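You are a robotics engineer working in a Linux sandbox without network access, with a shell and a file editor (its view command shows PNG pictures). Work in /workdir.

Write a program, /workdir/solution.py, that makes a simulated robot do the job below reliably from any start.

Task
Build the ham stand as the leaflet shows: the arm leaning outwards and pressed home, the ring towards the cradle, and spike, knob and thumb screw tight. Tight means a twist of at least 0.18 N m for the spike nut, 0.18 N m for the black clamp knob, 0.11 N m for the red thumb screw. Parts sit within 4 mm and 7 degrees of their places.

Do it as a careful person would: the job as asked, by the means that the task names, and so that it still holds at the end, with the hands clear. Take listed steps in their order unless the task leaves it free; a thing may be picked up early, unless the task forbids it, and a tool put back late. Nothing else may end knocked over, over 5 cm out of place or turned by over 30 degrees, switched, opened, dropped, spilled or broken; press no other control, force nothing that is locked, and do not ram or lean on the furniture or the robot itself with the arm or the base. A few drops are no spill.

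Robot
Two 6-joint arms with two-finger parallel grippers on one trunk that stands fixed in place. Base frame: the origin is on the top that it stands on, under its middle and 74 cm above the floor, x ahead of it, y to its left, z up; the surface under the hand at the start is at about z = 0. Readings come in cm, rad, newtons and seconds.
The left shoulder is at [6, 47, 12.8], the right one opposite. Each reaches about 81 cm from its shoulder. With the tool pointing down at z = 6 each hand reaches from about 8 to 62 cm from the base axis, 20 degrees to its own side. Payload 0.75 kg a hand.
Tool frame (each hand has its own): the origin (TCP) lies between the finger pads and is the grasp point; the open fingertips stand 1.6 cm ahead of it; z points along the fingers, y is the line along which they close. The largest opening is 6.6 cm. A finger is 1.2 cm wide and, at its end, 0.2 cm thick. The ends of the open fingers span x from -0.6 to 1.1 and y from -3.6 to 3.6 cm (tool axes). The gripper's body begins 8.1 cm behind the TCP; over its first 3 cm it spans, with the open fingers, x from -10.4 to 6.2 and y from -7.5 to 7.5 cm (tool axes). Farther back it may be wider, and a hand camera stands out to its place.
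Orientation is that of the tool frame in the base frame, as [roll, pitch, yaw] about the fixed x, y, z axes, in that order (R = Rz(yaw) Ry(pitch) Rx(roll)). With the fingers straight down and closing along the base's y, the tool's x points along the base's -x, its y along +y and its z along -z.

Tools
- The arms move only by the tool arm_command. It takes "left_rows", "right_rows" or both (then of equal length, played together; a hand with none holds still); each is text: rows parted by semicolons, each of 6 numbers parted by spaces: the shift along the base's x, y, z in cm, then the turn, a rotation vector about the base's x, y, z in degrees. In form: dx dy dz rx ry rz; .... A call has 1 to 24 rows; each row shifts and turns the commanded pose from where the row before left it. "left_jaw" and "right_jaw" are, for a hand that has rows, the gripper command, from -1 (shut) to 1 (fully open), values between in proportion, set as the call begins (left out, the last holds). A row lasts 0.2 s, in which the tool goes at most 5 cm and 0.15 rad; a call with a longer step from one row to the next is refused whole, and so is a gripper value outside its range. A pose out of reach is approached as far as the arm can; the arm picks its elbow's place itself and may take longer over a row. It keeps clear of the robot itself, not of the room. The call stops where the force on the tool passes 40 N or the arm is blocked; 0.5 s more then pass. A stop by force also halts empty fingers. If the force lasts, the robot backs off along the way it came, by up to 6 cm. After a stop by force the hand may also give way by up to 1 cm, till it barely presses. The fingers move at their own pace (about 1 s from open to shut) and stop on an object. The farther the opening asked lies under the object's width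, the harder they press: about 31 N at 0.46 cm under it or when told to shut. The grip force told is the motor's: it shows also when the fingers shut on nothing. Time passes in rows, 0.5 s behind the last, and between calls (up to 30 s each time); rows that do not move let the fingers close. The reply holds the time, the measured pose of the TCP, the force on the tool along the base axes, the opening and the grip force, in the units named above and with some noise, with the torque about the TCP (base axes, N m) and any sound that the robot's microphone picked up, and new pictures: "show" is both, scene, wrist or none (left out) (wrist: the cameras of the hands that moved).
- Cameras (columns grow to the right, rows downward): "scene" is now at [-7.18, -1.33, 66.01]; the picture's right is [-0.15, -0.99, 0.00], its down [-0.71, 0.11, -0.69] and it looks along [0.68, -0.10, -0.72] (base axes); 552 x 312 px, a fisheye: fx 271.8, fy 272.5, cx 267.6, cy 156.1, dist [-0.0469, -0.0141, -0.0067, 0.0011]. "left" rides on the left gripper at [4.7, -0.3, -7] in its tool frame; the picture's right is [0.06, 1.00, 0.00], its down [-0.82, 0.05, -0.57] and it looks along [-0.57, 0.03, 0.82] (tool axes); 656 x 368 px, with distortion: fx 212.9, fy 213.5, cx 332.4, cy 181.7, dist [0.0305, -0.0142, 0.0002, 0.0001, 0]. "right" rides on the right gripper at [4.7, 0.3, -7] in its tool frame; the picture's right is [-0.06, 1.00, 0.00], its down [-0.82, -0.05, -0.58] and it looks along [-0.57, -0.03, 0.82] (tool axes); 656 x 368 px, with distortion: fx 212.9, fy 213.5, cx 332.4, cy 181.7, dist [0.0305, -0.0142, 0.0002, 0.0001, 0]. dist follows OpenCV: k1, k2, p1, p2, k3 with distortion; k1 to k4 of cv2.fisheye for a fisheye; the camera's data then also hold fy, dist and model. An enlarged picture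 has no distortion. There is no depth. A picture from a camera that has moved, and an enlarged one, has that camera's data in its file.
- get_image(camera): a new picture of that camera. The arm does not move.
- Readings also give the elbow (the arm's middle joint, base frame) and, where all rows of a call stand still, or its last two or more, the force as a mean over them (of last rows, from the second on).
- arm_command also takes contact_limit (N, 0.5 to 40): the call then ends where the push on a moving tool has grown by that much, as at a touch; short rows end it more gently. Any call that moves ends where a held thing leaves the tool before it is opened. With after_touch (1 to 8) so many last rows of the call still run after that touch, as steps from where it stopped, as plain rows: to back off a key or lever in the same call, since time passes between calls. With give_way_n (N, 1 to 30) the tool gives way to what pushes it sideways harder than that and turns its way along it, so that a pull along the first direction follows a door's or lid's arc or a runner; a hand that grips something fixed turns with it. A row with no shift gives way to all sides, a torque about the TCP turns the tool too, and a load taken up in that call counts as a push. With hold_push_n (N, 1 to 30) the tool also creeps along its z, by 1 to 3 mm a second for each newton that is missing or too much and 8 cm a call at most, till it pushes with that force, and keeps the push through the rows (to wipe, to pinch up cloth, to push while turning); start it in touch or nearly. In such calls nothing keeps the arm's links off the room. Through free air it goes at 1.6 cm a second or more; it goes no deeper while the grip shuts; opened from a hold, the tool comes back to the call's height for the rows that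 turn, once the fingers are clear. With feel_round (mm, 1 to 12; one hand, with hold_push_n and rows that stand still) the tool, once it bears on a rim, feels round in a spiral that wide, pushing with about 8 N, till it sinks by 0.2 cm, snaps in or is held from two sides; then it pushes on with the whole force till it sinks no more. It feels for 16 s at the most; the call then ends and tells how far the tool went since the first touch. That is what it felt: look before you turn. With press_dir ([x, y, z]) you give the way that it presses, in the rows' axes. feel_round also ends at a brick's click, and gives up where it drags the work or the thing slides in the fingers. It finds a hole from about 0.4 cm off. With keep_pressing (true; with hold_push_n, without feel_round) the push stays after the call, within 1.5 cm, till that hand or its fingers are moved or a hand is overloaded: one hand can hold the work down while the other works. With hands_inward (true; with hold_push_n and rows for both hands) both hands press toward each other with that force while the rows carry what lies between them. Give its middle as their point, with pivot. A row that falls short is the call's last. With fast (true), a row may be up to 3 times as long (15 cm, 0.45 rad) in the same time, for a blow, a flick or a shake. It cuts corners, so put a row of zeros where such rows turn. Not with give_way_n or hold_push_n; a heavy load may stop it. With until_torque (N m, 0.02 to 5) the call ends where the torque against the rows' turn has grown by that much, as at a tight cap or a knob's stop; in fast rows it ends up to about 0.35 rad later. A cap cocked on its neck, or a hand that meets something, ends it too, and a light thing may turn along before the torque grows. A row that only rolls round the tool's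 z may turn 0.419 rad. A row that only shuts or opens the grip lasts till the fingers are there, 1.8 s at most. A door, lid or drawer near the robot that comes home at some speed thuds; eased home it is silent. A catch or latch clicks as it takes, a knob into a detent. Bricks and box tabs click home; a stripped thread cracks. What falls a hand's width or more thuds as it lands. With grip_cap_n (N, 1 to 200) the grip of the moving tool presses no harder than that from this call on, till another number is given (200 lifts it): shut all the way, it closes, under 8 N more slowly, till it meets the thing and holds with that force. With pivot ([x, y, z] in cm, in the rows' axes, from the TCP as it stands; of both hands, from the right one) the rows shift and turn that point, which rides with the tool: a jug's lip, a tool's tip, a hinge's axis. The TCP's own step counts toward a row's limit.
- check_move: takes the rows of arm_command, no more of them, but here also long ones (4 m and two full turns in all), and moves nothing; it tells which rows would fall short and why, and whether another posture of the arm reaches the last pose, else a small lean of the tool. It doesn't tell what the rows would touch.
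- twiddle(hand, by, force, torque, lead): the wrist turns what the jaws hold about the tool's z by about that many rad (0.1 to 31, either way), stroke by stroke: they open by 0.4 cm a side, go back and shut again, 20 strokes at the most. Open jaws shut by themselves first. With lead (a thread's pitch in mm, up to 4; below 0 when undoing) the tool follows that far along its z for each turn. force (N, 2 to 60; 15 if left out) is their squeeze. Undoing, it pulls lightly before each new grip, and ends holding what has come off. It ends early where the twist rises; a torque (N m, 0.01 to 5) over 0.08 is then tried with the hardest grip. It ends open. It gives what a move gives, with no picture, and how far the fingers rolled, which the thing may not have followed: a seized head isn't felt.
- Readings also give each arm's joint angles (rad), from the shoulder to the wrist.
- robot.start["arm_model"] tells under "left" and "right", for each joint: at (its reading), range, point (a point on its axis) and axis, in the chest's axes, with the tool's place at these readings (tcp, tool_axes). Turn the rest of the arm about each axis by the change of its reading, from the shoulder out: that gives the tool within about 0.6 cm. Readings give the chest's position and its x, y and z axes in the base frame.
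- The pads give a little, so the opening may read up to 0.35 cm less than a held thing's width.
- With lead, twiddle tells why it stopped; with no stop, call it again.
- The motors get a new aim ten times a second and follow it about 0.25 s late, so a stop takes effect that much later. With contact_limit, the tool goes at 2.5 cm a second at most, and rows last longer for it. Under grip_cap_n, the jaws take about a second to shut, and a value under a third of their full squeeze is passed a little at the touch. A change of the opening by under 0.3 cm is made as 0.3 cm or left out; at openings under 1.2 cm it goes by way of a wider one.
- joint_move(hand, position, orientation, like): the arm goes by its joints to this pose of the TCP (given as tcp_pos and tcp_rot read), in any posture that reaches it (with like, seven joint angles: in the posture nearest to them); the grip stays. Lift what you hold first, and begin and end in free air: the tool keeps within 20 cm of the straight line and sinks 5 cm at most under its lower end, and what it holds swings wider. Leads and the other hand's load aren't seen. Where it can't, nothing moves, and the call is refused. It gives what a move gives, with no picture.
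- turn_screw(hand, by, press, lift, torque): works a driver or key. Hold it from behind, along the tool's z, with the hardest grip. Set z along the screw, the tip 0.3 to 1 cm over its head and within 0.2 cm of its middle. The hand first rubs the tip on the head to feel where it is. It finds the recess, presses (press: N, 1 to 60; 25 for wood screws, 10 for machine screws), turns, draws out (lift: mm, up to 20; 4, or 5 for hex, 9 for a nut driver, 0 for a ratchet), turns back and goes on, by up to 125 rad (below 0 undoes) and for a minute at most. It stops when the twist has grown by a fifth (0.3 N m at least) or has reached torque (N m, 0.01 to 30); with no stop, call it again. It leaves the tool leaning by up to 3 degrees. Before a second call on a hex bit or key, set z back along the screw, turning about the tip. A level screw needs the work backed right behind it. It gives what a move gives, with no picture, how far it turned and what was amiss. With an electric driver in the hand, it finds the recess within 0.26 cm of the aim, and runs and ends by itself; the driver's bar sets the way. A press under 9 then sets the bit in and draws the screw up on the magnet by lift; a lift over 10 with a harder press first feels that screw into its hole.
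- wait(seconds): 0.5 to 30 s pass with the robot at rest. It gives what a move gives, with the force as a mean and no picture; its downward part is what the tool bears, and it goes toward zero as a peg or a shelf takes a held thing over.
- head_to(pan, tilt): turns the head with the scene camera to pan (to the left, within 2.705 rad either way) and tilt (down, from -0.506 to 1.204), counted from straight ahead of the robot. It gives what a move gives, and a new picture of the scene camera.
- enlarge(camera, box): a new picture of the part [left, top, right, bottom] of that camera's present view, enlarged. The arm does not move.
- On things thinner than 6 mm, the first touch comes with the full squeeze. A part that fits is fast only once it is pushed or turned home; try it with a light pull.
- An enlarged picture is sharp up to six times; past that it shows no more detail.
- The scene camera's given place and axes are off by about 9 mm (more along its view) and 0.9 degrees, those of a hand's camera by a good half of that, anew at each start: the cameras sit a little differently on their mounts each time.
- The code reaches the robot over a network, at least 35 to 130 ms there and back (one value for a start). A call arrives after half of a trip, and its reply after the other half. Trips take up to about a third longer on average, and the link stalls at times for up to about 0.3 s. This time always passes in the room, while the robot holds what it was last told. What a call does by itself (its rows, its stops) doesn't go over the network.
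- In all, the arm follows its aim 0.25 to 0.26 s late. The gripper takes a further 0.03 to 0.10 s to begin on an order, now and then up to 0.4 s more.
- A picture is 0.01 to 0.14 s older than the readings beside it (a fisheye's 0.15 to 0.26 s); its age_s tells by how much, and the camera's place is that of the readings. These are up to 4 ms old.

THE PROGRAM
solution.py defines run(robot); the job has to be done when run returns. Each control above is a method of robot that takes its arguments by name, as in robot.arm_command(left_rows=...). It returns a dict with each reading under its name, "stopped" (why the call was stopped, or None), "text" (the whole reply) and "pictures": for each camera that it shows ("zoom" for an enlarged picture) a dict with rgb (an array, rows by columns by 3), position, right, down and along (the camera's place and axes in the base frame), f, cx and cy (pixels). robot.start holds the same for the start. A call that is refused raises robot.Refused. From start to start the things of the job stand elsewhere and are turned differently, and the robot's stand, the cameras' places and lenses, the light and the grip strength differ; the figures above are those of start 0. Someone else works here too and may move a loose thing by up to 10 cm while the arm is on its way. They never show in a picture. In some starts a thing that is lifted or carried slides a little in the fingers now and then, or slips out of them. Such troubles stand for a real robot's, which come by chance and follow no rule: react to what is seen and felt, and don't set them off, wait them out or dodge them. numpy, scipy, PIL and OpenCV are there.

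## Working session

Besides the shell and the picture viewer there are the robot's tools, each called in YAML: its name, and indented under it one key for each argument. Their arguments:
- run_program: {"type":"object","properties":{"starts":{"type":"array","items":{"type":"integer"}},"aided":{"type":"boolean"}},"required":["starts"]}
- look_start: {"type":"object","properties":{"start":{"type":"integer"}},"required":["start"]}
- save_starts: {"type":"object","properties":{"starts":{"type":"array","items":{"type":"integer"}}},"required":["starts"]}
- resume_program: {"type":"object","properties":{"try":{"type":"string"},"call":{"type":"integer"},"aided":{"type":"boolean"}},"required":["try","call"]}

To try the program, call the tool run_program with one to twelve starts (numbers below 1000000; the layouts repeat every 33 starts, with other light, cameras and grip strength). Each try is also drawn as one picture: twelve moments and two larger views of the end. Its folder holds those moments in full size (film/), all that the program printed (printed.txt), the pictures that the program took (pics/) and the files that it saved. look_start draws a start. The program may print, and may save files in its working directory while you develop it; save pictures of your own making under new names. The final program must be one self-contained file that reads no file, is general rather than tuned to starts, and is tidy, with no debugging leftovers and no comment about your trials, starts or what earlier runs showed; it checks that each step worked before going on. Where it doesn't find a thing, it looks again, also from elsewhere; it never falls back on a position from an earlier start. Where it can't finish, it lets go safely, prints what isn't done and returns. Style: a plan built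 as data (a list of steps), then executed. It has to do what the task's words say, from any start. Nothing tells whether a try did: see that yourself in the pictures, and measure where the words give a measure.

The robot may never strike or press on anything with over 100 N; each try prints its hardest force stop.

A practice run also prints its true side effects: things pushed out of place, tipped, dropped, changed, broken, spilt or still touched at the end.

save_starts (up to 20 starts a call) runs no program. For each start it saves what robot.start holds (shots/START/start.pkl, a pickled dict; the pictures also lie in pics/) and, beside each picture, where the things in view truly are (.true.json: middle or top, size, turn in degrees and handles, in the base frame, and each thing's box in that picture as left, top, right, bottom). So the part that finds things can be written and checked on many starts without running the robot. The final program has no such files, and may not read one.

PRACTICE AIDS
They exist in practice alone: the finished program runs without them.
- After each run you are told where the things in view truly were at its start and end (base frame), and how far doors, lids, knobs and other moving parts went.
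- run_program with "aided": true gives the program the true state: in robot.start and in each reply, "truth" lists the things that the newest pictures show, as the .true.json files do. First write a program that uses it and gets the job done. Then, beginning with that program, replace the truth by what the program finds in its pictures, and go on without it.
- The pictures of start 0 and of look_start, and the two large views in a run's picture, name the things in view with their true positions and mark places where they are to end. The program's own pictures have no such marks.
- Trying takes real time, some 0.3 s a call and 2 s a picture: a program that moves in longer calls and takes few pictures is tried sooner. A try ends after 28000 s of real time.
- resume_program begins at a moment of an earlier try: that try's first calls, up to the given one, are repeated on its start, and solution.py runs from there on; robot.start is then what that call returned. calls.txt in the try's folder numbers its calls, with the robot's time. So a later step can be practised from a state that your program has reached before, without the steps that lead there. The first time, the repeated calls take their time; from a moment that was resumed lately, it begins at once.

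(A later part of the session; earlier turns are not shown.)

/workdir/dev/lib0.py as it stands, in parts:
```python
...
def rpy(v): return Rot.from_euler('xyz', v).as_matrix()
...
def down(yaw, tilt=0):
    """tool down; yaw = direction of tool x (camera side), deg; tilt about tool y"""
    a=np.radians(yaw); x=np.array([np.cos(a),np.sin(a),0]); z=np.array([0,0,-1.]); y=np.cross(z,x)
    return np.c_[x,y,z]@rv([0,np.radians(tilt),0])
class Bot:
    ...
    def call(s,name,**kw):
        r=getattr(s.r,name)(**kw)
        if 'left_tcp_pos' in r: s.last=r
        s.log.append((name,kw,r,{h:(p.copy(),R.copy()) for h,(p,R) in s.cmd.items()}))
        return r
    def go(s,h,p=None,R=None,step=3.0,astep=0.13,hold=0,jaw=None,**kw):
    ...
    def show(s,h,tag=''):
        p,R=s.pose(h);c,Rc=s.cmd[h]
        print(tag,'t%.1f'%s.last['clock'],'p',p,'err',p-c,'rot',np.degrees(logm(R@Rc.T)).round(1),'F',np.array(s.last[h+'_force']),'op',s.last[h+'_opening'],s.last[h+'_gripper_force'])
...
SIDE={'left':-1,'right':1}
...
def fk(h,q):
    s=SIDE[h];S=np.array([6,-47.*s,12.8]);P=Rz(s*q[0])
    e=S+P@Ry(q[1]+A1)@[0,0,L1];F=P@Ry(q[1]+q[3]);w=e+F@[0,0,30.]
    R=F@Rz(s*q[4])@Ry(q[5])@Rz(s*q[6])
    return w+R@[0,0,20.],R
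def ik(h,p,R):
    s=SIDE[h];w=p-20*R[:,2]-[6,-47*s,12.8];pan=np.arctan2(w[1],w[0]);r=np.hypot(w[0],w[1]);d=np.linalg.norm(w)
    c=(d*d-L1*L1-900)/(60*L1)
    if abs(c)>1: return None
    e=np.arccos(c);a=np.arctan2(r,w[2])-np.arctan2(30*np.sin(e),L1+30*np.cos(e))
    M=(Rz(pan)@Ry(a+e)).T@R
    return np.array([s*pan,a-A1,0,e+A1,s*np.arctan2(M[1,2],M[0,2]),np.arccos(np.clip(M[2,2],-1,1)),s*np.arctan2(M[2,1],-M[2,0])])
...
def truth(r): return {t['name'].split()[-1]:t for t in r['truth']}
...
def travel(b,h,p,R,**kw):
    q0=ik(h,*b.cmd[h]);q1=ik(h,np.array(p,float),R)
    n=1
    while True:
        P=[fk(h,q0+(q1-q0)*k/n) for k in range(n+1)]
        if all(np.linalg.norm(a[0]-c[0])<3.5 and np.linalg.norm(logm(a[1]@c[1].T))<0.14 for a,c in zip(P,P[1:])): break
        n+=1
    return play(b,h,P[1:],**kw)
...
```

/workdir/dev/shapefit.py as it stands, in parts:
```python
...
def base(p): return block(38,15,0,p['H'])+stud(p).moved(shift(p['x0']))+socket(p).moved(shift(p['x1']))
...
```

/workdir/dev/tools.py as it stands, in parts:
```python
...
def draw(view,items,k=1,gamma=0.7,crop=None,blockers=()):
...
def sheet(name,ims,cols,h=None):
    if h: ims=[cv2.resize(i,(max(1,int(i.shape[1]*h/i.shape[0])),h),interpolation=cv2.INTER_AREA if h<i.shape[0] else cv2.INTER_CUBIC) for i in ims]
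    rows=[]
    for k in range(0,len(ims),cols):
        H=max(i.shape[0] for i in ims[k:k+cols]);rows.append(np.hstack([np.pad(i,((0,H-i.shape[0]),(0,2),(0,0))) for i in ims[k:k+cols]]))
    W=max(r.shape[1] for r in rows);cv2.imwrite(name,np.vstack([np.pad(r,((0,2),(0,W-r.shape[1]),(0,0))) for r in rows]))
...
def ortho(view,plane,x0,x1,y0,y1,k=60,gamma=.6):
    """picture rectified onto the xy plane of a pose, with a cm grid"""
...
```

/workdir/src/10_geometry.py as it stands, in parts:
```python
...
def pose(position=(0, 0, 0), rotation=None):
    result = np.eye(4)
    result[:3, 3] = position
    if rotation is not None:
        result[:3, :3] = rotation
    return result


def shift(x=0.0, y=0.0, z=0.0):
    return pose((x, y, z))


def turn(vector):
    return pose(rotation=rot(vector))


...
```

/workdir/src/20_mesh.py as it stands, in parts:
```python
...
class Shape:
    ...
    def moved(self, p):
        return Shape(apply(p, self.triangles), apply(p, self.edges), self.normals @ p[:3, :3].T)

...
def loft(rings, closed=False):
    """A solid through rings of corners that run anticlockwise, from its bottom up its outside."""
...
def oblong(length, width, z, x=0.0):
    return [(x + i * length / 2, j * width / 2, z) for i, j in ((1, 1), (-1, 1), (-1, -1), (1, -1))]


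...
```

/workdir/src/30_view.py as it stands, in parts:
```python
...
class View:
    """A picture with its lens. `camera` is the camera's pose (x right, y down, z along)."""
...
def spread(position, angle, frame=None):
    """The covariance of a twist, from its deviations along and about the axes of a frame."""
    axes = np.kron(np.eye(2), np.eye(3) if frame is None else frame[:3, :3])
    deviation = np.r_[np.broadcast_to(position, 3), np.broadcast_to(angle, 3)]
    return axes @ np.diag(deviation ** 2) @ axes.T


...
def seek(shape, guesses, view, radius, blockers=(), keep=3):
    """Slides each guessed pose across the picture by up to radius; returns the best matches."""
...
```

run_program:
  starts: [0,2,8,14]
  aided: true

```text
start 0: the program ran to its end; ended at 235 s after 132 calls; force stops 0; side effects: none; picture: runs/010_start0/film.png
truly, at the start (base frame, cm): slate stand base middle [31.0, 0.0, 3.3], turned -90.0 degrees; steel drip dish middle [35.4, 31.3, 1.0], turned -131.0 degrees; black spacer middle [29.0, 43.5, 1.0], turned 88.0 degrees; steel ham cradle middle [5.4, 19.6, 2.1], turned -51.0 degrees; hoof ring middle [51.5, -40.6, 4.3], turned 94.0 degrees; thick brass washer middle [53.7, -15.0, 0.5], turned 120.0 degrees; spike nut middle [42.1, 44.1, 1.3], turned 69.0 degrees; wooden stand arm middle [21.5, -28.4, 1.7], turned 171.0 degrees; black clamp knob middle [36.4, -41.1, 1.4], turned 52.0 degrees; red thumb screw middle [10.0, -6.7, 0.9], turned 0.0 degrees; small parts holder middle [39.5, -30.0, 1.2], turned 180.0 degrees; leaflet middle [56.7, 10.4, 13.3], turned -86.0 degrees
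truly, at the end (base frame, cm): slate stand base middle [31.0, 0.0, 3.3], turned -90.0 degrees; steel drip dish middle [35.4, 31.3, 1.0], turned -131.0 degrees; black spacer middle [29.0, 43.5, 1.0], turned 88.0 degrees; steel ham cradle middle [5.4, 19.6, 2.1], turned -51.0 degrees; hoof ring middle [51.5, -40.6, 4.3], turned 94.0 degrees; thick brass washer middle [53.7, -15.0, 0.5], turned 120.0 degrees; spike nut middle [42.1, 44.1, 1.3], turned 69.0 degrees; wooden stand arm middle [21.5, -28.4, 1.7], turned 171.0 degrees; black clamp knob middle [36.4, -41.1, 1.4], turned 52.0 degrees; red thumb screw middle [10.0, -6.7, 0.9], turned 0.0 degrees

start 2: the program ran to its end; ended at 207 s after 132 calls; force stops 3, the hardest at 45 N; side effects: none; picture: runs/010_start2/film.png
truly, at the start (base frame, cm): slate stand base middle [34.6, 4.8, 3.3], turned 98.0 degrees; steel drip dish middle [49.5, 33.5, 1.0], turned 19.0 degrees; black spacer middle [36.5, 34.1, 1.0], turned 158.0 degrees; steel ham cradle middle [35.0, 50.5, 2.1], turned 44.0 degrees; hoof ring middle [30.5, -41.7, 4.3], turned -94.0 degrees; thick brass washer middle [13.3, -7.3, 0.5], turned 95.0 degrees; spike nut middle [7.0, 17.7, 1.3], turned -78.0 degrees; wooden stand arm middle [8.1, -22.7, 1.7], turned 20.0 degrees; black clamp knob middle [15.1, 0.9, 1.4], turned -120.0 degrees; red thumb screw middle [25.3, -25.7, 0.9], turned 13.0 degrees; small parts holder middle [39.5, -25.0, 1.2], turned 180.0 degrees; leaflet middle [58.6, 3.5, 13.3], turned -94.0 degrees
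truly, at the end (base frame, cm): slate stand base middle [34.6, 4.8, 3.3], turned 98.0 degrees; steel drip dish middle [49.5, 33.5, 1.0], turned 19.0 degrees; black spacer middle [36.5, 34.1, 1.0], turned 158.0 degrees; steel ham cradle middle [35.0, 50.5, 2.1], turned 44.0 degrees; hoof ring middle [30.5, -41.7, 4.3], turned -94.0 degrees; thick brass washer middle [13.3, -7.3, 0.5], turned 95.0 degrees; spike nut middle [7.0, 17.7, 1.3], turned -78.0 degrees; wooden stand arm middle [8.1, -22.7, 1.7], turned 20.0 degrees; black clamp knob middle [15.1, 0.9, 1.4], turned -120.0 degrees; red thumb screw middle [25.3, -25.7, 0.9], turned 13.0 degrees
STOP stopped in row 4 (right hand): the force on the tool passed its limit at 40 N (the readings are from after the stop); the commanded pose is now the measured one
STOP stopped in row 14 (right hand): the arm was blocked (hand on something outside); the commanded pose is now the measured one
STOP stopped in row 6 (right hand): the force on the tool passed its limit at 45 N (the readings are from after the stop); the commanded pose is now the measured one
STOP stopped in row 9 (right hand): the force on the tool passed its limit at 42 N (the readings are from after the stop); the commanded pose is now the measured one

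start 8: the program ran to its end; ended at 218 s after 135 calls; force stops 0; side effects: none; picture: runs/010_start8/film.png
truly, at the start (base frame, cm): slate stand base middle [26.0, 0.0, 3.3], turned -90.0 degrees; steel drip dish middle [32.9, 30.2, 1.0], turned -88.0 degrees; black spacer middle [31.7, 44.1, 1.0], turned 86.0 degrees; steel ham cradle middle [0.5, 19.5, 2.1], turned 37.0 degrees; hoof ring middle [22.2, -48.4, 4.3], turned -127.0 degrees; thick brass washer middle [12.1, -24.3, 0.5], turned 120.0 degrees; spike nut middle [46.6, 27.5, 1.3], turned -82.0 degrees; wooden stand arm middle [39.1, -10.6, 1.7], turned 164.0 degrees; black clamp knob middle [47.1, -32.0, 1.4], turned -60.0 degrees; red thumb screw middle [44.8, -23.8, 0.9], turned -158.0 degrees; leaflet middle [56.1, 2.2, 13.3], turned -90.0 degrees; small parts holder middle [34.5, -30.0, 1.2], turned 180.0 degrees
truly, at the end (base frame, cm): slate stand base middle [26.0, 0.0, 3.3], turned -90.0 degrees; steel drip dish middle [32.9, 30.2, 1.0], turned -88.0 degrees; black spacer middle [31.7, 44.1, 1.0], turned 86.0 degrees; steel ham cradle middle [0.5, 19.5, 2.1], turned 37.0 degrees; hoof ring middle [22.2, -48.4, 4.3], turned -127.0 degrees; thick brass washer middle [12.1, -24.3, 0.5], turned 120.0 degrees; spike nut middle [46.6, 27.5, 1.3], turned -82.0 degrees; wooden stand arm middle [39.1, -10.6, 1.7], turned 164.0 degrees; black clamp knob middle [47.1, -32.0, 1.4], turned -60.0 degrees; red thumb screw middle [44.8, -23.8, 0.9], turned -158.0 degrees

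start 14: the program ran to its end; ended at 214 s after 135 calls; force stops 0; side effects: none; picture: runs/010_start14/film.png
truly, at the start (base frame, cm): slate stand base middle [28.8, -6.0, 3.3], turned -25.0 degrees; steel drip dish middle [45.5, 16.8, 1.0], turned -82.0 degrees; black spacer middle [15.8, 32.5, 1.0], turned -10.0 degrees; steel ham cradle middle [25.3, 19.4, 2.1], turned -144.0 degrees; hoof ring middle [18.3, -26.8, 4.3], turned -170.0 degrees; thick brass washer middle [34.5, -29.9, 0.5], turned -60.0 degrees; spike nut middle [43.4, 40.7, 1.3], turned 61.0 degrees; wooden stand arm middle [45.7, -54.4, 1.7], turned 82.0 degrees; black clamp knob middle [30.6, -24.4, 1.4], turned 163.0 degrees; red thumb screw middle [45.9, -25.4, 0.9], turned -24.0 degrees; small parts holder middle [44.5, -35.0, 1.2], turned 180.0 degrees; leaflet middle [65.7, -10.9, 13.3], turned -95.0 degrees
truly, at the end (base frame, cm): slate stand base middle [28.8, -6.0, 3.3], turned -25.0 degrees; steel drip dish middle [45.5, 16.8, 1.0], turned -82.0 degrees; black spacer middle [15.8, 32.5, 1.0], turned -10.0 degrees; steel ham cradle middle [25.3, 19.4, 2.1], turned -144.0 degrees; hoof ring middle [18.3, -26.8, 4.3], turned -170.0 degrees; thick brass washer middle [34.5, -29.9, 0.5], turned -60.0 degrees; spike nut middle [43.4, 40.7, 1.3], turned 61.0 degrees; wooden stand arm middle [45.7, -54.4, 1.7], turned 82.0 degrees; black clamp knob middle [30.6, -24.4, 1.4], turned 163.0 degrees; red thumb screw middle [45.9, -25.4, 0.9], turned -24.0 degrees
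```

```bash
cd /workdir; ls runs; cat > dev/m2.py <<'E'
exec(open('/workdir/dev/tools.py').read())
D=pickle.load(open(sorted(glob.glob('runs/*_start8/survey.pkl'))[-1],'rb'))
print([(round(t['f']),round(t['cx']),round(t['cy'])) for t in D['tiles']])
sheet('tmp/a.png',[D['raw']['rgb'][...,::-1]]+[t['rgb'][...,::-1] for t in D['tiles']],5,312)
E
python3 dev/m2.py
```

```text
003_start11
004_start0
005_start0
006_start0
007_start0
008_start31
010_start0
010_start14
010_start2
010_start8
[(613, -148, 280), (698, 97, 271), (697, 457, 271), (611, 703, 280)]
```

View /workdir/tmp/a.png

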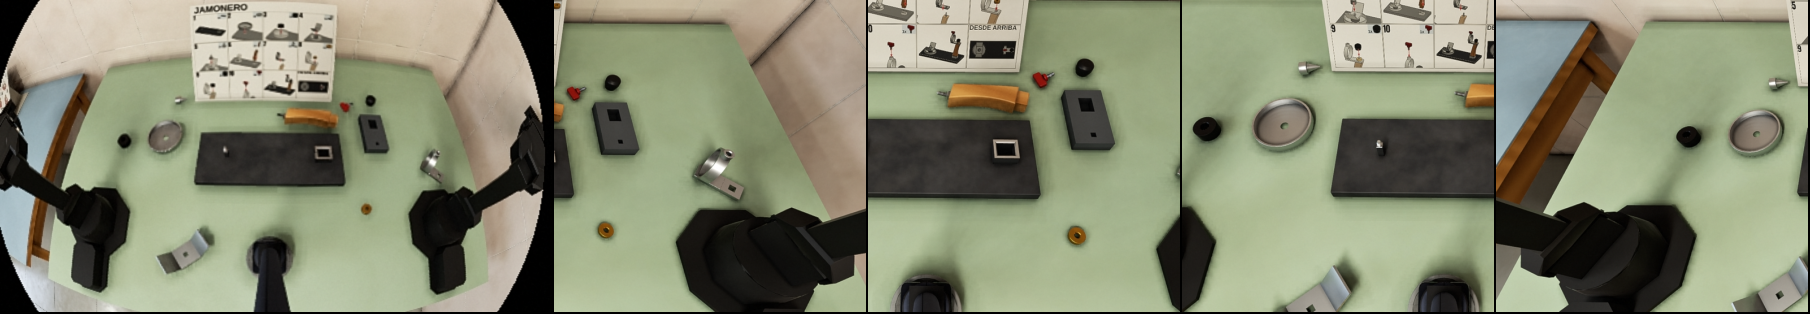

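```bash
cd /workdir
cat > dev/cal1.py <<'E'
exec(open('/workdir/dev/shapefit.py').read().split("if __name__")[0])
import importlib.util
sys.path.insert(0,'/workdir/dev');import lib0
BASE=base(dict(H=1.9,n=1.0,s=4.9,r=.39,c=.22,tip=.22,x0=-11.,x1=13.5,l=4.28,w=3.68,top=4.15,il=3.08,iw=2.48,cz=.4))
out=[];ims=[]
for f in sorted(glob.glob('runs/010_*/survey.pkl')):
    D=pickle.load(open(f,'rb'));t=D['truth']['base'];B=pose(np.r_[t['centre'][:2],0],rot(Z*t['yaw']*DEG))
    for h,r,cmd in D['wrist']:
        v=View(r['pictures'][h]);e=v.eye;T=pose(r[h+'_tcp_pos'],lib0.rpy(r[h+'_tcp_rot']))
        if r['stopped'] or np.linalg.norm(T[:3,3]-cmd[0])>1.5: print('odd',f,h,T[:3,3],cmd[0],T[:3,:3].round(2).tolist());continue
        fing=(loft([oblong(3.5,2.5,-7),oblong(1.3,.3,1.6)]).moved(T@shift(0,3.9)),loft([oblong(3.5,2.5,-7),oblong(1.3,.3,1.6)]).moved(T@shift(0,-3.9)))
        G=[shift(*e)@turn(v.camera[:3,2]*a*DEG)@shift(*-e)@B for a in(-6,-3,0,3,6)]
        p,c,s=max([fit(BASE,g,spread(1,4*DEG),[v],blockers=fing,reach=8) for g in seek(BASE,G,v,3,fing,2)],key=lambda b:b[2])
        cam=B@inv(p)@v.camera;true=cam@inv(v.camera)@T
        g=gap(true,T);q=np.array(r[h+'_joint angles'])
        out.append((f,h,T,v.camera,cam,q,s,c,cmd))
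        if 'start0' in f: print(h,q[[0,1,3,4,5,6]].round(2),'s%.2f'%s,'cam',(cam[:3,3]-e).round(2),'tcp',g[:3].round(2),'rot',(g[3:]/DEG).round(1),'tool',(g[3:]@T[:3,:3]/DEG).round(1))
        if len(ims)<6 and len(out)%6==0: ims.append(draw(v,[(BASE,p)],blockers=fing))
pickle.dump(out,open('tmp/cal1.pkl','wb'));sheet('tmp/a.png',ims,3)
E
python3 dev/cal1.py
```

```text
left [0.89 0.16 1.16 0.02 1.83 0.01] s0.84 cam [-0.29  0.48 -0.43] tcp [-0.25  0.2  -0.26] rot [-2.1 -0.5 -0.5] tool [ 0.9 -2.   0.5]
left [ 0.97  0.57  0.83 -0.02  1.34  2.79] s0.82 cam [-0.54 -0.17  0.03] tcp [-0.8  -0.58 -0.07] rot [-2.8  1.9 -0.4] tool [-2.4  2.2 -0.9]
left [1.27 0.21 1.44 0.01 1.51 0.21] s0.82 cam [-0.06  0.56 -0.49] tcp [-0.15  0.31 -0.38] rot [-2.2  1.   0.4] tool [ 2.  -1.4 -0.4]
left [ 1.4   0.21  1.46 -0.6   1.55 -1.7 ] s0.82 cam [ 0.27 -0.37 -0.84] tcp [-0.13 -0.71 -0.85] rot [-2.4  2.8 -0.9] tool [-2.6 -2.8 -0.1]
left [1.26 0.4  0.88 0.01 1.86 0.21] s0.84 cam [1.3  0.62 0.02] tcp [0.93 0.34 0.07] rot [-2.2  2.9 -0.3] tool [ 3.6 -0.5  0.3]
left [ 1.14  0.05  1.48  0.03  1.61 -0.66] s0.78 cam [ 0.75  0.1  -0.64] tcp [ 0.57 -0.27 -0.34] rot [-3.1  1.6  0.1] tool [ 0.8 -3.4 -0.1]
left [1.08 0.58 0.9  0.   1.67 0.8 ] s0.80 cam [-0.39  0.86 -0.4 ] tcp [-0.5   0.6  -0.43] rot [-2.   0.9 -0.2] tool [2.2 0.3 0.2]
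left [ 1.06  0.01  1.61 -0.04  1.39 -1.54] s0.81 cam [-0.11 -0.73 -0.27] tcp [-0.13 -1.08 -0.09] rot [-2.9  0.2  0. ] tool [-2.4 -1.6 -0.3]
left [1.18 0.19 1.34 0.   1.61 0.79] s0.82 cam [-0.5   0.61 -0.18] tcp [-0.64  0.42 -0.23] rot [-1.6  1.2  0.1] tool [ 1.9  0.5 -0.1]
left [ 0.96  0.18  1.52  0.15  1.14 -1.93] s0.80 cam [ 0.42 -0.69 -0.02] tcp [ 0.37 -1.1   0.29] rot [-3.4  0.9  0.7] tool [-3.  -1.6 -1.1]
left [ 0.92  0.35  1.02  0.02  1.78 -0.07] s0.82 cam [ 0.03  0.39 -0.25] tcp [ 0.03  0.13 -0.09] rot [-2.  -0.3 -0.4] tool [ 0.8 -1.8  0.5]
left [ 1.2   0.21  1.15 -0.08  1.41  2.98] s0.79 cam [ 0.99 -2.43 -0.4 ] tcp [ 0.23 -2.32 -0.37] rot [ 0.8  5.5 -0.6] tool [-5.1 -1.9 -1. ]
left [1.07 0.29 0.98 0.   1.88 0.42] s0.92 cam [ 0.45  0.99 -0.42] tcp [ 0.24  0.67 -0.4 ] rot [-2.3  1.5 -0.5] tool [ 2.8 -0.2  0.5]
left [ 0.45  0.18  1.35  0.65  1.48 -2.88] s0.78 cam [ 0.88 -0.68  0.38] tcp [ 0.86 -1.07  0.69] rot [-3.5  0.9  0.8] tool [-3.6  0.2 -0.6]
left [ 1.    0.45  1.07  0.02  1.63 -0.57] s0.85 cam [ 0.35  0.25 -0.45] tcp [ 0.34 -0.07 -0.22] rot [-2.6  0.1 -0. ] tool [ 0.  -2.6  0.1]
left [ 1.24  0.15  1.53 -0.32  1.02 -1.15] s0.85 cam [ 0.47  0.2  -0.43] tcp [ 0.28 -0.21 -0.05] rot [-3.7  1.5 -0.2] tool [-2.  -3.  -1.7]
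left [1.1  0.67 0.45 0.   2.03 0.94] s0.83 cam [-0.33  0.99 -0.35] tcp [-0.47  0.69 -0.42] rot [-1.8  1.1 -0.9] tool [2.  0.8 0.9]
left [ 1.41  0.22  1.52 -0.52  1.25 -0.92] s0.85 cam [ 0.6   0.13 -0.4 ] tcp [ 0.26 -0.21 -0.22] rot [-2.7  2.3 -0.6] tool [-0.5 -3.4 -1. ]
right [ 0.88  0.51  0.85  0.02  1.8  -1.  ] s0.83 cam [ 0.61 -0.17  0.06] tcp [ 0.07 -0.4   0.04] rot [-1.   1.9  4. ] tool [-2.1  0.4 -4. ]
right [1.1  0.38 1.29 0.14 1.23 2.17] s0.81 cam [ 0.32 -0.28 -0.4 ] tcp [ 0.33 -0.29 -0.39] rot [-0.8  0.9  3.3] tool [ 1.9  0.1 -3. ]
right [ 0.75  0.55  0.51  0.    2.12 -2.52] s0.72 cam [0.62 0.13 0.12] tcp [ 0.45 -0.39  0.3 ] rot [-1.   1.9  4.6] tool [-0.9 -1.9 -4.6]
right [ 1.39  0.21  1.55 -0.28  1.34  0.98] s0.80 cam [ 0.6  -0.63 -0.15] tcp [ 0.33 -0.6  -0.41] rot [-2.3  1.8  2.5] tool [ 0.5  2.4 -3. ]
right [ 1.09  0.53  1.01  0.01  1.61 -0.23] s0.84 cam [ 0.64 -0.68 -0.25] tcp [ 0.09 -0.68 -0.33] rot [-0.6  2.1  3.7] tool [-1.9  1.2 -3.7]
right [ 1.3   0.23  1.37 -0.14  0.86  1.94] s0.71 cam [ 0.7  -0.67 -0.35] tcp [ 0.65 -0.59 -0.38] rot [-1.8 -0.1  2.7] tool [ 1.7  0.8 -2.6]
right [ 1.04  0.5   0.76  0.02  1.89 -0.93] s0.82 cam [ 0.11 -0.05  0.09] tcp [-0.31 -0.38  0.02] rot [-1.5  0.9  4.2] tool [-1.5  1.1 -4.1]
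right [ 1.43  0.7   0.6  -0.46  2.16 -0.3 ] s0.73 cam [ 0.69 -0.45 -0.11] tcp [ 0.2  -0.7  -0.33] rot [-2.6  3.1  2.3] tool [-1.8  1.6 -4. ]
right [ 0.71  0.44  0.79  0.02  1.96 -1.37] s0.84 cam [0.26 0.16 1.07] tcp [-0.16 -0.21  1.01] rot [-1.4  0.9  4.5] tool [-1.5  1.  -4.5]
right [ 0.98  0.61  0.67  0.09  2.15 -0.37] s0.80 cam [ 0.44 -0.31  0.09] tcp [-0.09 -0.42  0.11] rot [-0.4  2.3  4. ] tool [-1.2  1.5 -4.2]
right [ 0.91  0.59  0.7   0.02  1.89 -1.1 ] s0.84 cam [ 0.57 -0.21 -0.04] tcp [ 0.05 -0.48 -0.03] rot [-0.8  1.9  4.1] tool [-2.1  0.1 -4.1]
right [ 1.16  0.1   1.4  -0.02  1.24  2.09] s0.84 cam [ 0.64 -0.5  -0.46] tcp [ 0.59 -0.45 -0.5 ] rot [-1.4  0.9  3.3] tool [ 2.1  0.6 -3. ]
right [ 1.02  0.22  1.5   0.02  1.44 -1.2 ] s0.64 cam [ 0.6  -0.22 -0.29] tcp [ 0.09 -0.56 -0.26] rot [-1.3  2.3  3.6] tool [-2.6 -0.3 -3.6]
right [ 1.44  0.34  1.4  -0.43  1.66 -0.39] s0.75 cam [ 0.62 -0.45 -0.19] tcp [ 0.22 -0.81 -0.38] rot [-3.1  2.3  2. ] tool [-1.9  1.4 -3.6]
right [ 0.92  0.44  1.    0.01  1.74 -1.7 ] s0.81 cam [ 0.39 -0.18 -0.03] tcp [ 0.06 -0.54  0.06] rot [-0.7  1.5  3.8] tool [-1.4 -0.8 -3.9]
right [ 1.23  0.34  1.41 -0.28  1.16 -1.66] s0.50 cam [ 0.4  -0.79 -0.22] tcp [ 0.27 -1.24 -0.29] rot [-2.5  0.3  2.7] tool [-1.6 -0.4 -3.2]
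right [ 1.1   0.38  1.22  0.02  1.54 -0.21] s0.84 cam [ 0.58 -0.56 -0.28] tcp [ 0.05 -0.57 -0.37] rot [-0.7  2.   3.7] tool [-1.7  1.3 -3.7]
right [0.83 0.1  1.33 0.16 1.78 0.32] s0.78 cam [ 2.77  0.47 -1.15] tcp [ 1.71  0.6  -1.44] rot [-0.2  6.6  3.8] tool [-2.8  6.3 -3.4]
odd runs/010_start2/survey.pkl right [ 19.29 -68.52  23.03] [34.18 -8.4  17.04] [[-0.45, 0.89, 0.02], [0.89, 0.45, 0.02], [0.01, 0.02, -1.0]]
odd runs/010_start2/survey.pkl right [ 15.41 -55.34  23.28] [30.47  4.8  17.24] [[0.98, 0.22, -0.01], [0.21, -0.93, 0.3], [0.06, -0.29, -0.95]]
odd runs/010_start2/survey.pkl right [ 13.96 -67.66  30.46] [29.01 -7.73 24.99] [[-0.01, 1.0, 0.02], [1.0, 0.01, 0.01], [0.01, 0.02, -1.0]]
odd runs/010_start2/survey.pkl right [  7.3  -61.18  21.79] [22.53 -1.15 15.82] [[-0.2, 0.93, 0.3], [0.98, 0.21, 0.01], [-0.06, 0.29, -0.95]]
odd runs/010_start2/survey.pkl right [ 11.89 -68.31  29.57] [27.05 -8.34 23.93] [[-0.99, -0.11, -0.0], [-0.11, 0.99, 0.03], [-0.0, 0.03, -1.0]]
odd runs/010_start2/survey.pkl right [ 12.35 -55.38  29.91] [26.44 10.14 25.24] [[0.06, 0.97, 0.24], [0.89, -0.16, 0.42], [0.45, 0.19, -0.87]]
odd runs/010_start2/survey.pkl right [  9.41 -62.63  26.68] [23.52  2.33 22.42] [[-0.89, -0.41, 0.2], [-0.4, 0.91, 0.09], [-0.22, -0.0, -0.98]]
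odd runs/010_start2/survey.pkl right [ 14.31 -65.1   30.55] [28.4   0.1  26.24] [[0.41, 0.91, 0.06], [0.88, -0.42, 0.21], [0.22, -0.03, -0.98]]
odd runs/010_start2/survey.pkl right [ 17.26 -71.96  20.58] [31.33 -6.58 15.9 ] [[-0.43, -0.9, 0.1], [-0.88, 0.44, 0.19], [-0.21, -0.01, -0.98]]
odd runs/010_start2/survey.pkl right [  8.8  -68.43  20.5 ] [22.91 -3.18 15.8 ] [[-0.6, -0.59, 0.54], [-0.76, 0.64, -0.14], [-0.27, -0.5, -0.83]]
odd runs/010_start2/survey.pkl right [ 24.03 -69.78  25.37] [38.17 -4.55 21.23] [[-0.05, -1.0, 0.02], [-0.97, 0.05, 0.22], [-0.23, -0.01, -0.97]]
odd runs/010_start2/survey.pkl right [ 15.67 -68.24  31.33] [ 18.3  -10.92  26.1 ] [[-0.95, -0.28, 0.16], [-0.18, 0.87, 0.45], [-0.26, 0.4, -0.88]]
odd runs/010_start2/survey.pkl right [ 26.34 -63.08  31.04] [28.83 -5.57 25.91] [[-0.42, -0.85, 0.32], [-0.9, 0.42, -0.08], [-0.06, -0.33, -0.94]]
odd runs/010_start2/survey.pkl right [ 27.84 -58.61  27.09] [30.99  3.06 15.27] [[0.59, -0.71, 0.39], [-0.81, -0.5, 0.31], [-0.02, -0.5, -0.87]]
odd runs/010_start2/survey.pkl right [ 27.57 -62.46  28.61] [30.6  -0.57 17.07] [[-0.87, -0.48, 0.12], [-0.49, 0.87, -0.07], [-0.07, -0.12, -0.99]]
odd runs/010_start2/survey.pkl right [ 30.3  -72.27  37.89] [ 32.41 -13.05  26.76] [[-0.98, 0.19, -0.11], [0.2, 0.98, -0.06], [0.09, -0.08, -0.99]]
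odd runs/010_start2/survey.pkl right [ 29.67 -64.88  37.42] [31.99 -5.3  26.27] [[-0.94, 0.33, 0.02], [0.32, 0.94, -0.12], [-0.06, -0.11, -0.99]]
odd runs/010_start2/survey.pkl right [ 24.37 -54.02  25.4 ] [26.69  5.09 13.94] [[-0.37, 0.93, 0.08], [0.91, 0.34, 0.22], [0.18, 0.15, -0.97]]
```

```bash
cd /workdir
cat > dev/cal2.py <<'E'
exec(open('/workdir/dev/tools.py').read())
sys.path.insert(0,'/workdir/dev');import lib0
from scipy.optimize import least_squares
O=pickle.load(open('tmp/cal1.pkl','rb'));J=[0,1,3,4,5,6]
def F(h,q): return pose(*lib0.fk(h,q))
for f in sorted({o[0] for o in O}):
  for h in('left','right'):
    D=[o for o in O if o[0]==f and o[1]==h and o[6]>.68]
    if len(D)<8: continue
    for name,use in(('q+mount',list(range(12))),('+base',list(range(17))),('+flex',list(range(20)))):
        def res(y,raw=False):
            x=np.zeros(20);x[use]=y;R=[]
            for _,_,T,told,cam,q,s,c,cmd in D:
                q=lib0.ik(h,T[:3,3],T[:3,:3]);dq=np.zeros(7);dq[J]=x[:6]*DEG
                a1=q[1]+.196;a2=q[1]+q[3];tz=T[:3,2];pan=lib0.SIDE[h]*q[0];rad=np.array([np.cos(pan),np.sin(pan),0])
                dq[1]+=x[17]*DEG*(np.sin(a1)+.6*np.sin(a2)+.2*tz@rad);dq[3]+=x[18]*DEG*(np.sin(a2)+.3*tz@rad);dq[5]+=x[19]*DEG*(tz@rad)
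                P=F(h,q+dq)@pose(x[6:9],rot(x[9:12]*DEG))@inv(T)@told
                S=shift(6,-47*lib0.SIDE[h],12.8);P=S@pose(x[12:15],rot(np.r_[x[15:17],0]*DEG))@inv(S)@P
                g=gap(cam@inv(told)@T,P@inv(told)@T);R.append(np.r_[g[:3],g[3:]/DEG])
            R=np.array(R)
            return R if raw else np.r_[(R/[.1,.1,.1,.3,.3,.3]).ravel(),y/5]
        r=least_squares(res,np.zeros(len(use)),loss='cauchy');R=res(r.x,True)
        print(f[5:16],h,len(D),name,'mad',np.median(abs(R),0).round(2),r.x.round(1))
D=pickle.load(open('runs/010_start2/survey.pkl','rb'));v=View(D['raw'])
sheet('tmp/a.png',[ortho(v,shift(z=0)@np.diag([10,10,10,1]),-3,9,-10,9,30,1),ortho(v,shift(z=-74)@np.diag([10,10,10,1]),-5,10,-16,3,30,1)],2)
E
python3 dev/cal2.py
```

```text
010_start0/ left 18 q+mount mad [0.07 0.11 0.13 0.26 0.37 0.08] [-0.4 -0.8  1.2  2.5 -1.9 -0.1  0.4  0.7  0.3 -0.8 -0.4  0.1]
010_start0/ left 18 +base mad [0.08 0.11 0.05 0.21 0.15 0.08] [-0.5 -0.9 -0.6  2.7 -1.4 -0.2  0.3  0.7  0.4 -0.9 -0.2  0.2 -0.3  0.6  0.1  1.1  0.4]
010_start0/ left 18 +flex mad [0.13 0.05 0.06 0.19 0.11 0.07] [-0.3  0.3 -1.8  2.7 -1.4 -0.1  0.2  0.7  0.6 -0.9 -0.2  0.1 -0.2  1.   0.4  1.1  0.4 -0.4  0.7 -0.1]
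010_start0/ right 16 q+mount mad [0.07 0.15 0.24 0.41 0.15 0.15] [-0.9  0.3 -0.2  1.2  1.5 -2.2 -0.1  0.   0.1 -0.   0.6 -2.2]
010_start0/ right 16 +base mad [0.06 0.02 0.12 0.16 0.19 0.1 ] [ 0.3 -1.4 -0.   1.6  1.9 -1.6  0.   0.3 -0.2 -0.2  0.2 -1.6  1.3 -0.3 -0.5 -1.3  0.1]
010_start0/ right 16 +flex mad [0.07 0.02 0.09 0.12 0.2  0.1 ] [ 0.3 -0.9  0.5  1.5  1.9 -1.6 -0.   0.2 -0.2 -0.1  0.2 -1.6  1.3 -0.3 -0.5 -1.4  0.2 -0.4 -0.6 -0.1]
010_start14 left 17 q+mount mad [0.1  0.09 0.07 0.22 0.16 0.06] [ 0.5 -0.8  1.1 -0.3 -2.5  0.2 -0.1  0.5  0.5 -0.4 -0.3 -0.2]
010_start14 left 17 +base mad [0.05 0.09 0.05 0.3  0.13 0.1 ] [ 0.6  1.  -0.  -0.3 -2.3  0.1 -0.2  0.5  0.2 -0.6 -0.3 -0.1 -0.2  0.4 -0.2 -1.  -0.2]
010_start14 left 17 +flex mad [0.03 0.09 0.05 0.29 0.13 0.08] [ 0.6  0.9 -0.2 -0.3 -2.2  0.1 -0.2  0.5  0.2 -0.6 -0.3 -0.1 -0.2  0.3 -0.3 -1.1 -0.2  0.   0.2 -0.5]
010_start14 right 18 q+mount mad [0.08 0.12 0.09 0.15 0.19 0.06] [-1.4  0.  -0.1  1.3  2.2  0.2 -0.  -0.7  0.5 -0.4 -0.1  0.2]
010_start14 right 18 +base mad [0.08 0.11 0.07 0.27 0.08 0.04] [-0.3 -0.  -0.2  1.   2.9  0.8 -0.  -0.5  0.5 -0.3 -0.1  0.8  0.7 -0.1 -0.5  0.6  0. ]
010_start14 right 18 +flex mad [0.05 0.06 0.07 0.16 0.12 0.06] [-0.4 -1.3  0.6  0.8  2.7  0.7  0.  -0.6  1.  -0.4 -0.   0.7  0.8  0.3 -0.   0.7  0.2  0.6 -0.   0.8]
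010_start2/ left 18 q+mount mad [0.16 0.11 0.09 0.45 0.32 0.12] [ 1.5  0.7 -0.6 -3.8  0.4  0.5 -0.3  0.5  0.3 -0.1  0.  -0.5]
010_start2/ left 18 +base mad [0.06 0.09 0.07 0.26 0.17 0.13] [ 1.  -1.6  0.3 -3.7  0.3  0.2 -0.2  0.6 -0.1  0.3 -0.  -0.2 -0.1 -0.6 -0.5  1.6  0.5]
010_start2/ left 18 +flex mad [0.06 0.06 0.09 0.22 0.2  0.14] [ 1.  -2.2  1.4 -3.8  0.3  0.2 -0.2  0.6 -0.1  0.2 -0.  -0.2  0.1 -0.9 -0.6  1.3  0.3  0.4 -0.6  0.2]
010_start8/ left 18 q+mount mad [0.16 0.14 0.12 0.26 0.39 0.07] [-0.3  0.1 -0.   0.6  0.8 -1.  -0.3  0.   0.6  0.  -0.1  1. ]
010_start8/ left 18 +base mad [0.06 0.14 0.06 0.32 0.37 0.1 ] [ 0.6  1.1 -1.6  1.   1.  -0.6 -0.3  0.   0.6  0.1 -0.1  0.6  0.8  1.   0.3  0.5 -0.5]
010_start8/ left 18 +flex mad [0.05 0.09 0.06 0.16 0.39 0.13] [ 0.5  3.5 -3.8  1.1  0.7 -0.6 -0.3  0.   1.  -0.  -0.1  0.6  0.5  1.6  1.2  1.  -0.3 -1.3  1.   0.6]
010_start8/ right 15 q+mount mad [0.19 0.06 0.16 0.16 0.37 0.12] [ 0.1 -0.5  0.1  0.7 -1.1  1.7  0.   0.4  0.   0.1 -0.3  1.7]
010_start8/ right 15 +base mad [0.12 0.07 0.27 0.19 0.25 0.11] [-0.4 -3.  -0.4  0.6 -1.4  1.3  0.1  0.3 -0.1  0.2 -0.3  1.3 -0.7 -0.1  0.3 -3.   1.8]
010_start8/ right 15 +flex mad [0.09 0.08 0.23 0.11 0.34 0.11] [-0.3 -2.2 -0.4  0.6 -1.4  1.4  0.1  0.4 -0.2  0.1 -0.3  1.4 -0.7 -0.3  0.3 -3.3  2.  -0.7 -0.4  0.4]
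```

View /workdir/tmp/a.png

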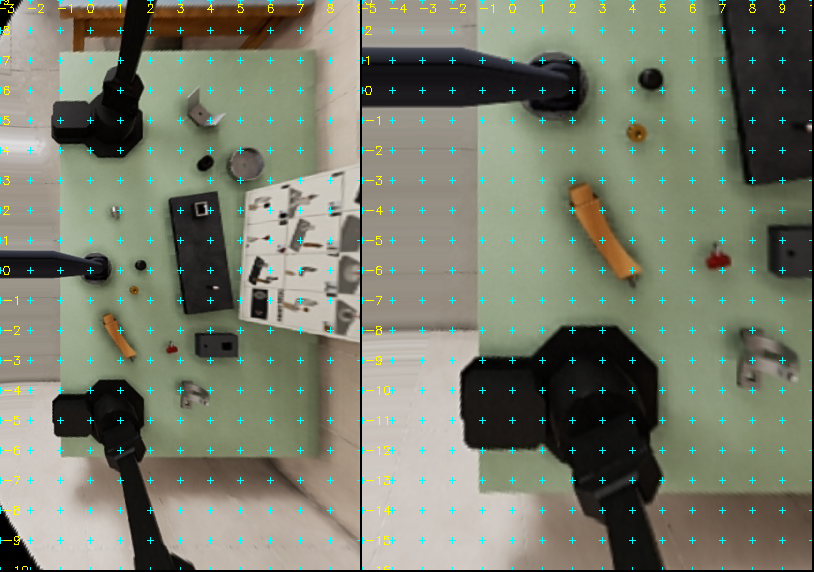

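```bash
cd /workdir
cat > dev/e7.py <<'E'
def run(robot):
    b=Bot(robot); D=[]
    for h in('right','left'):
        s=SIDE[h]
        travel(b,h,[19,-6*s+3,7],down(180-20*s,15))
        for j in(1,.3,-.3,-.85):
            r=b.go(h,jaw=j,hold=6,show='wrist')
            z=b.call('enlarge',camera=h,box=[200,90,470,260])['pictures']['zoom'];D.append((h,r,z));print(h,j,r[h+'_opening'])
        b.go(h,jaw=1,hold=5)
        b.go(h,[19,-6*s+3,20]);travel(b,h,[30,-30*s,22],down(180))
    pickle.dump(D,open('fing.pkl','wb'))
    h='right'
    if abs(truth(robot.start)['base']['centre'][0]-36)+abs(truth(robot.start)['base']['centre'][1]+5)>.1: return
    for yaw,tilt in ((180,0),(180,-45),(180,-55),(180,-65),(180,-75),(8,45),(8,55),(8,65),(8,75)):
        p=np.array([15,6,14.]);R=down(80+yaw,tilt)
        q=ik(h,p,R)
        if abs(q[4])>1.6: print('flip',q)
        b.go(h,p,R) if abs(tilt)>45 else (b.go(h,p,down(80+(180 if b.cmd[h][1][1,0]<0 else 8))) if tilt else 0,travel(b,h,p,R))
        b.go(h,[p[0],p[1],9])
        r=b.go(h,[p[0],p[1],-0.5],step=0.5,contact_limit=15); b.show(h,'tilt %d'%tilt);print(r[h+'_joint angles'])
        b.cmd[h]=(np.r_[p[:2],b.pose(h)[0][2]],R); b.go(h,p)
E
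cat dev/lib0.py dev/e7.py > solution.py
```

```text
(no output)
```

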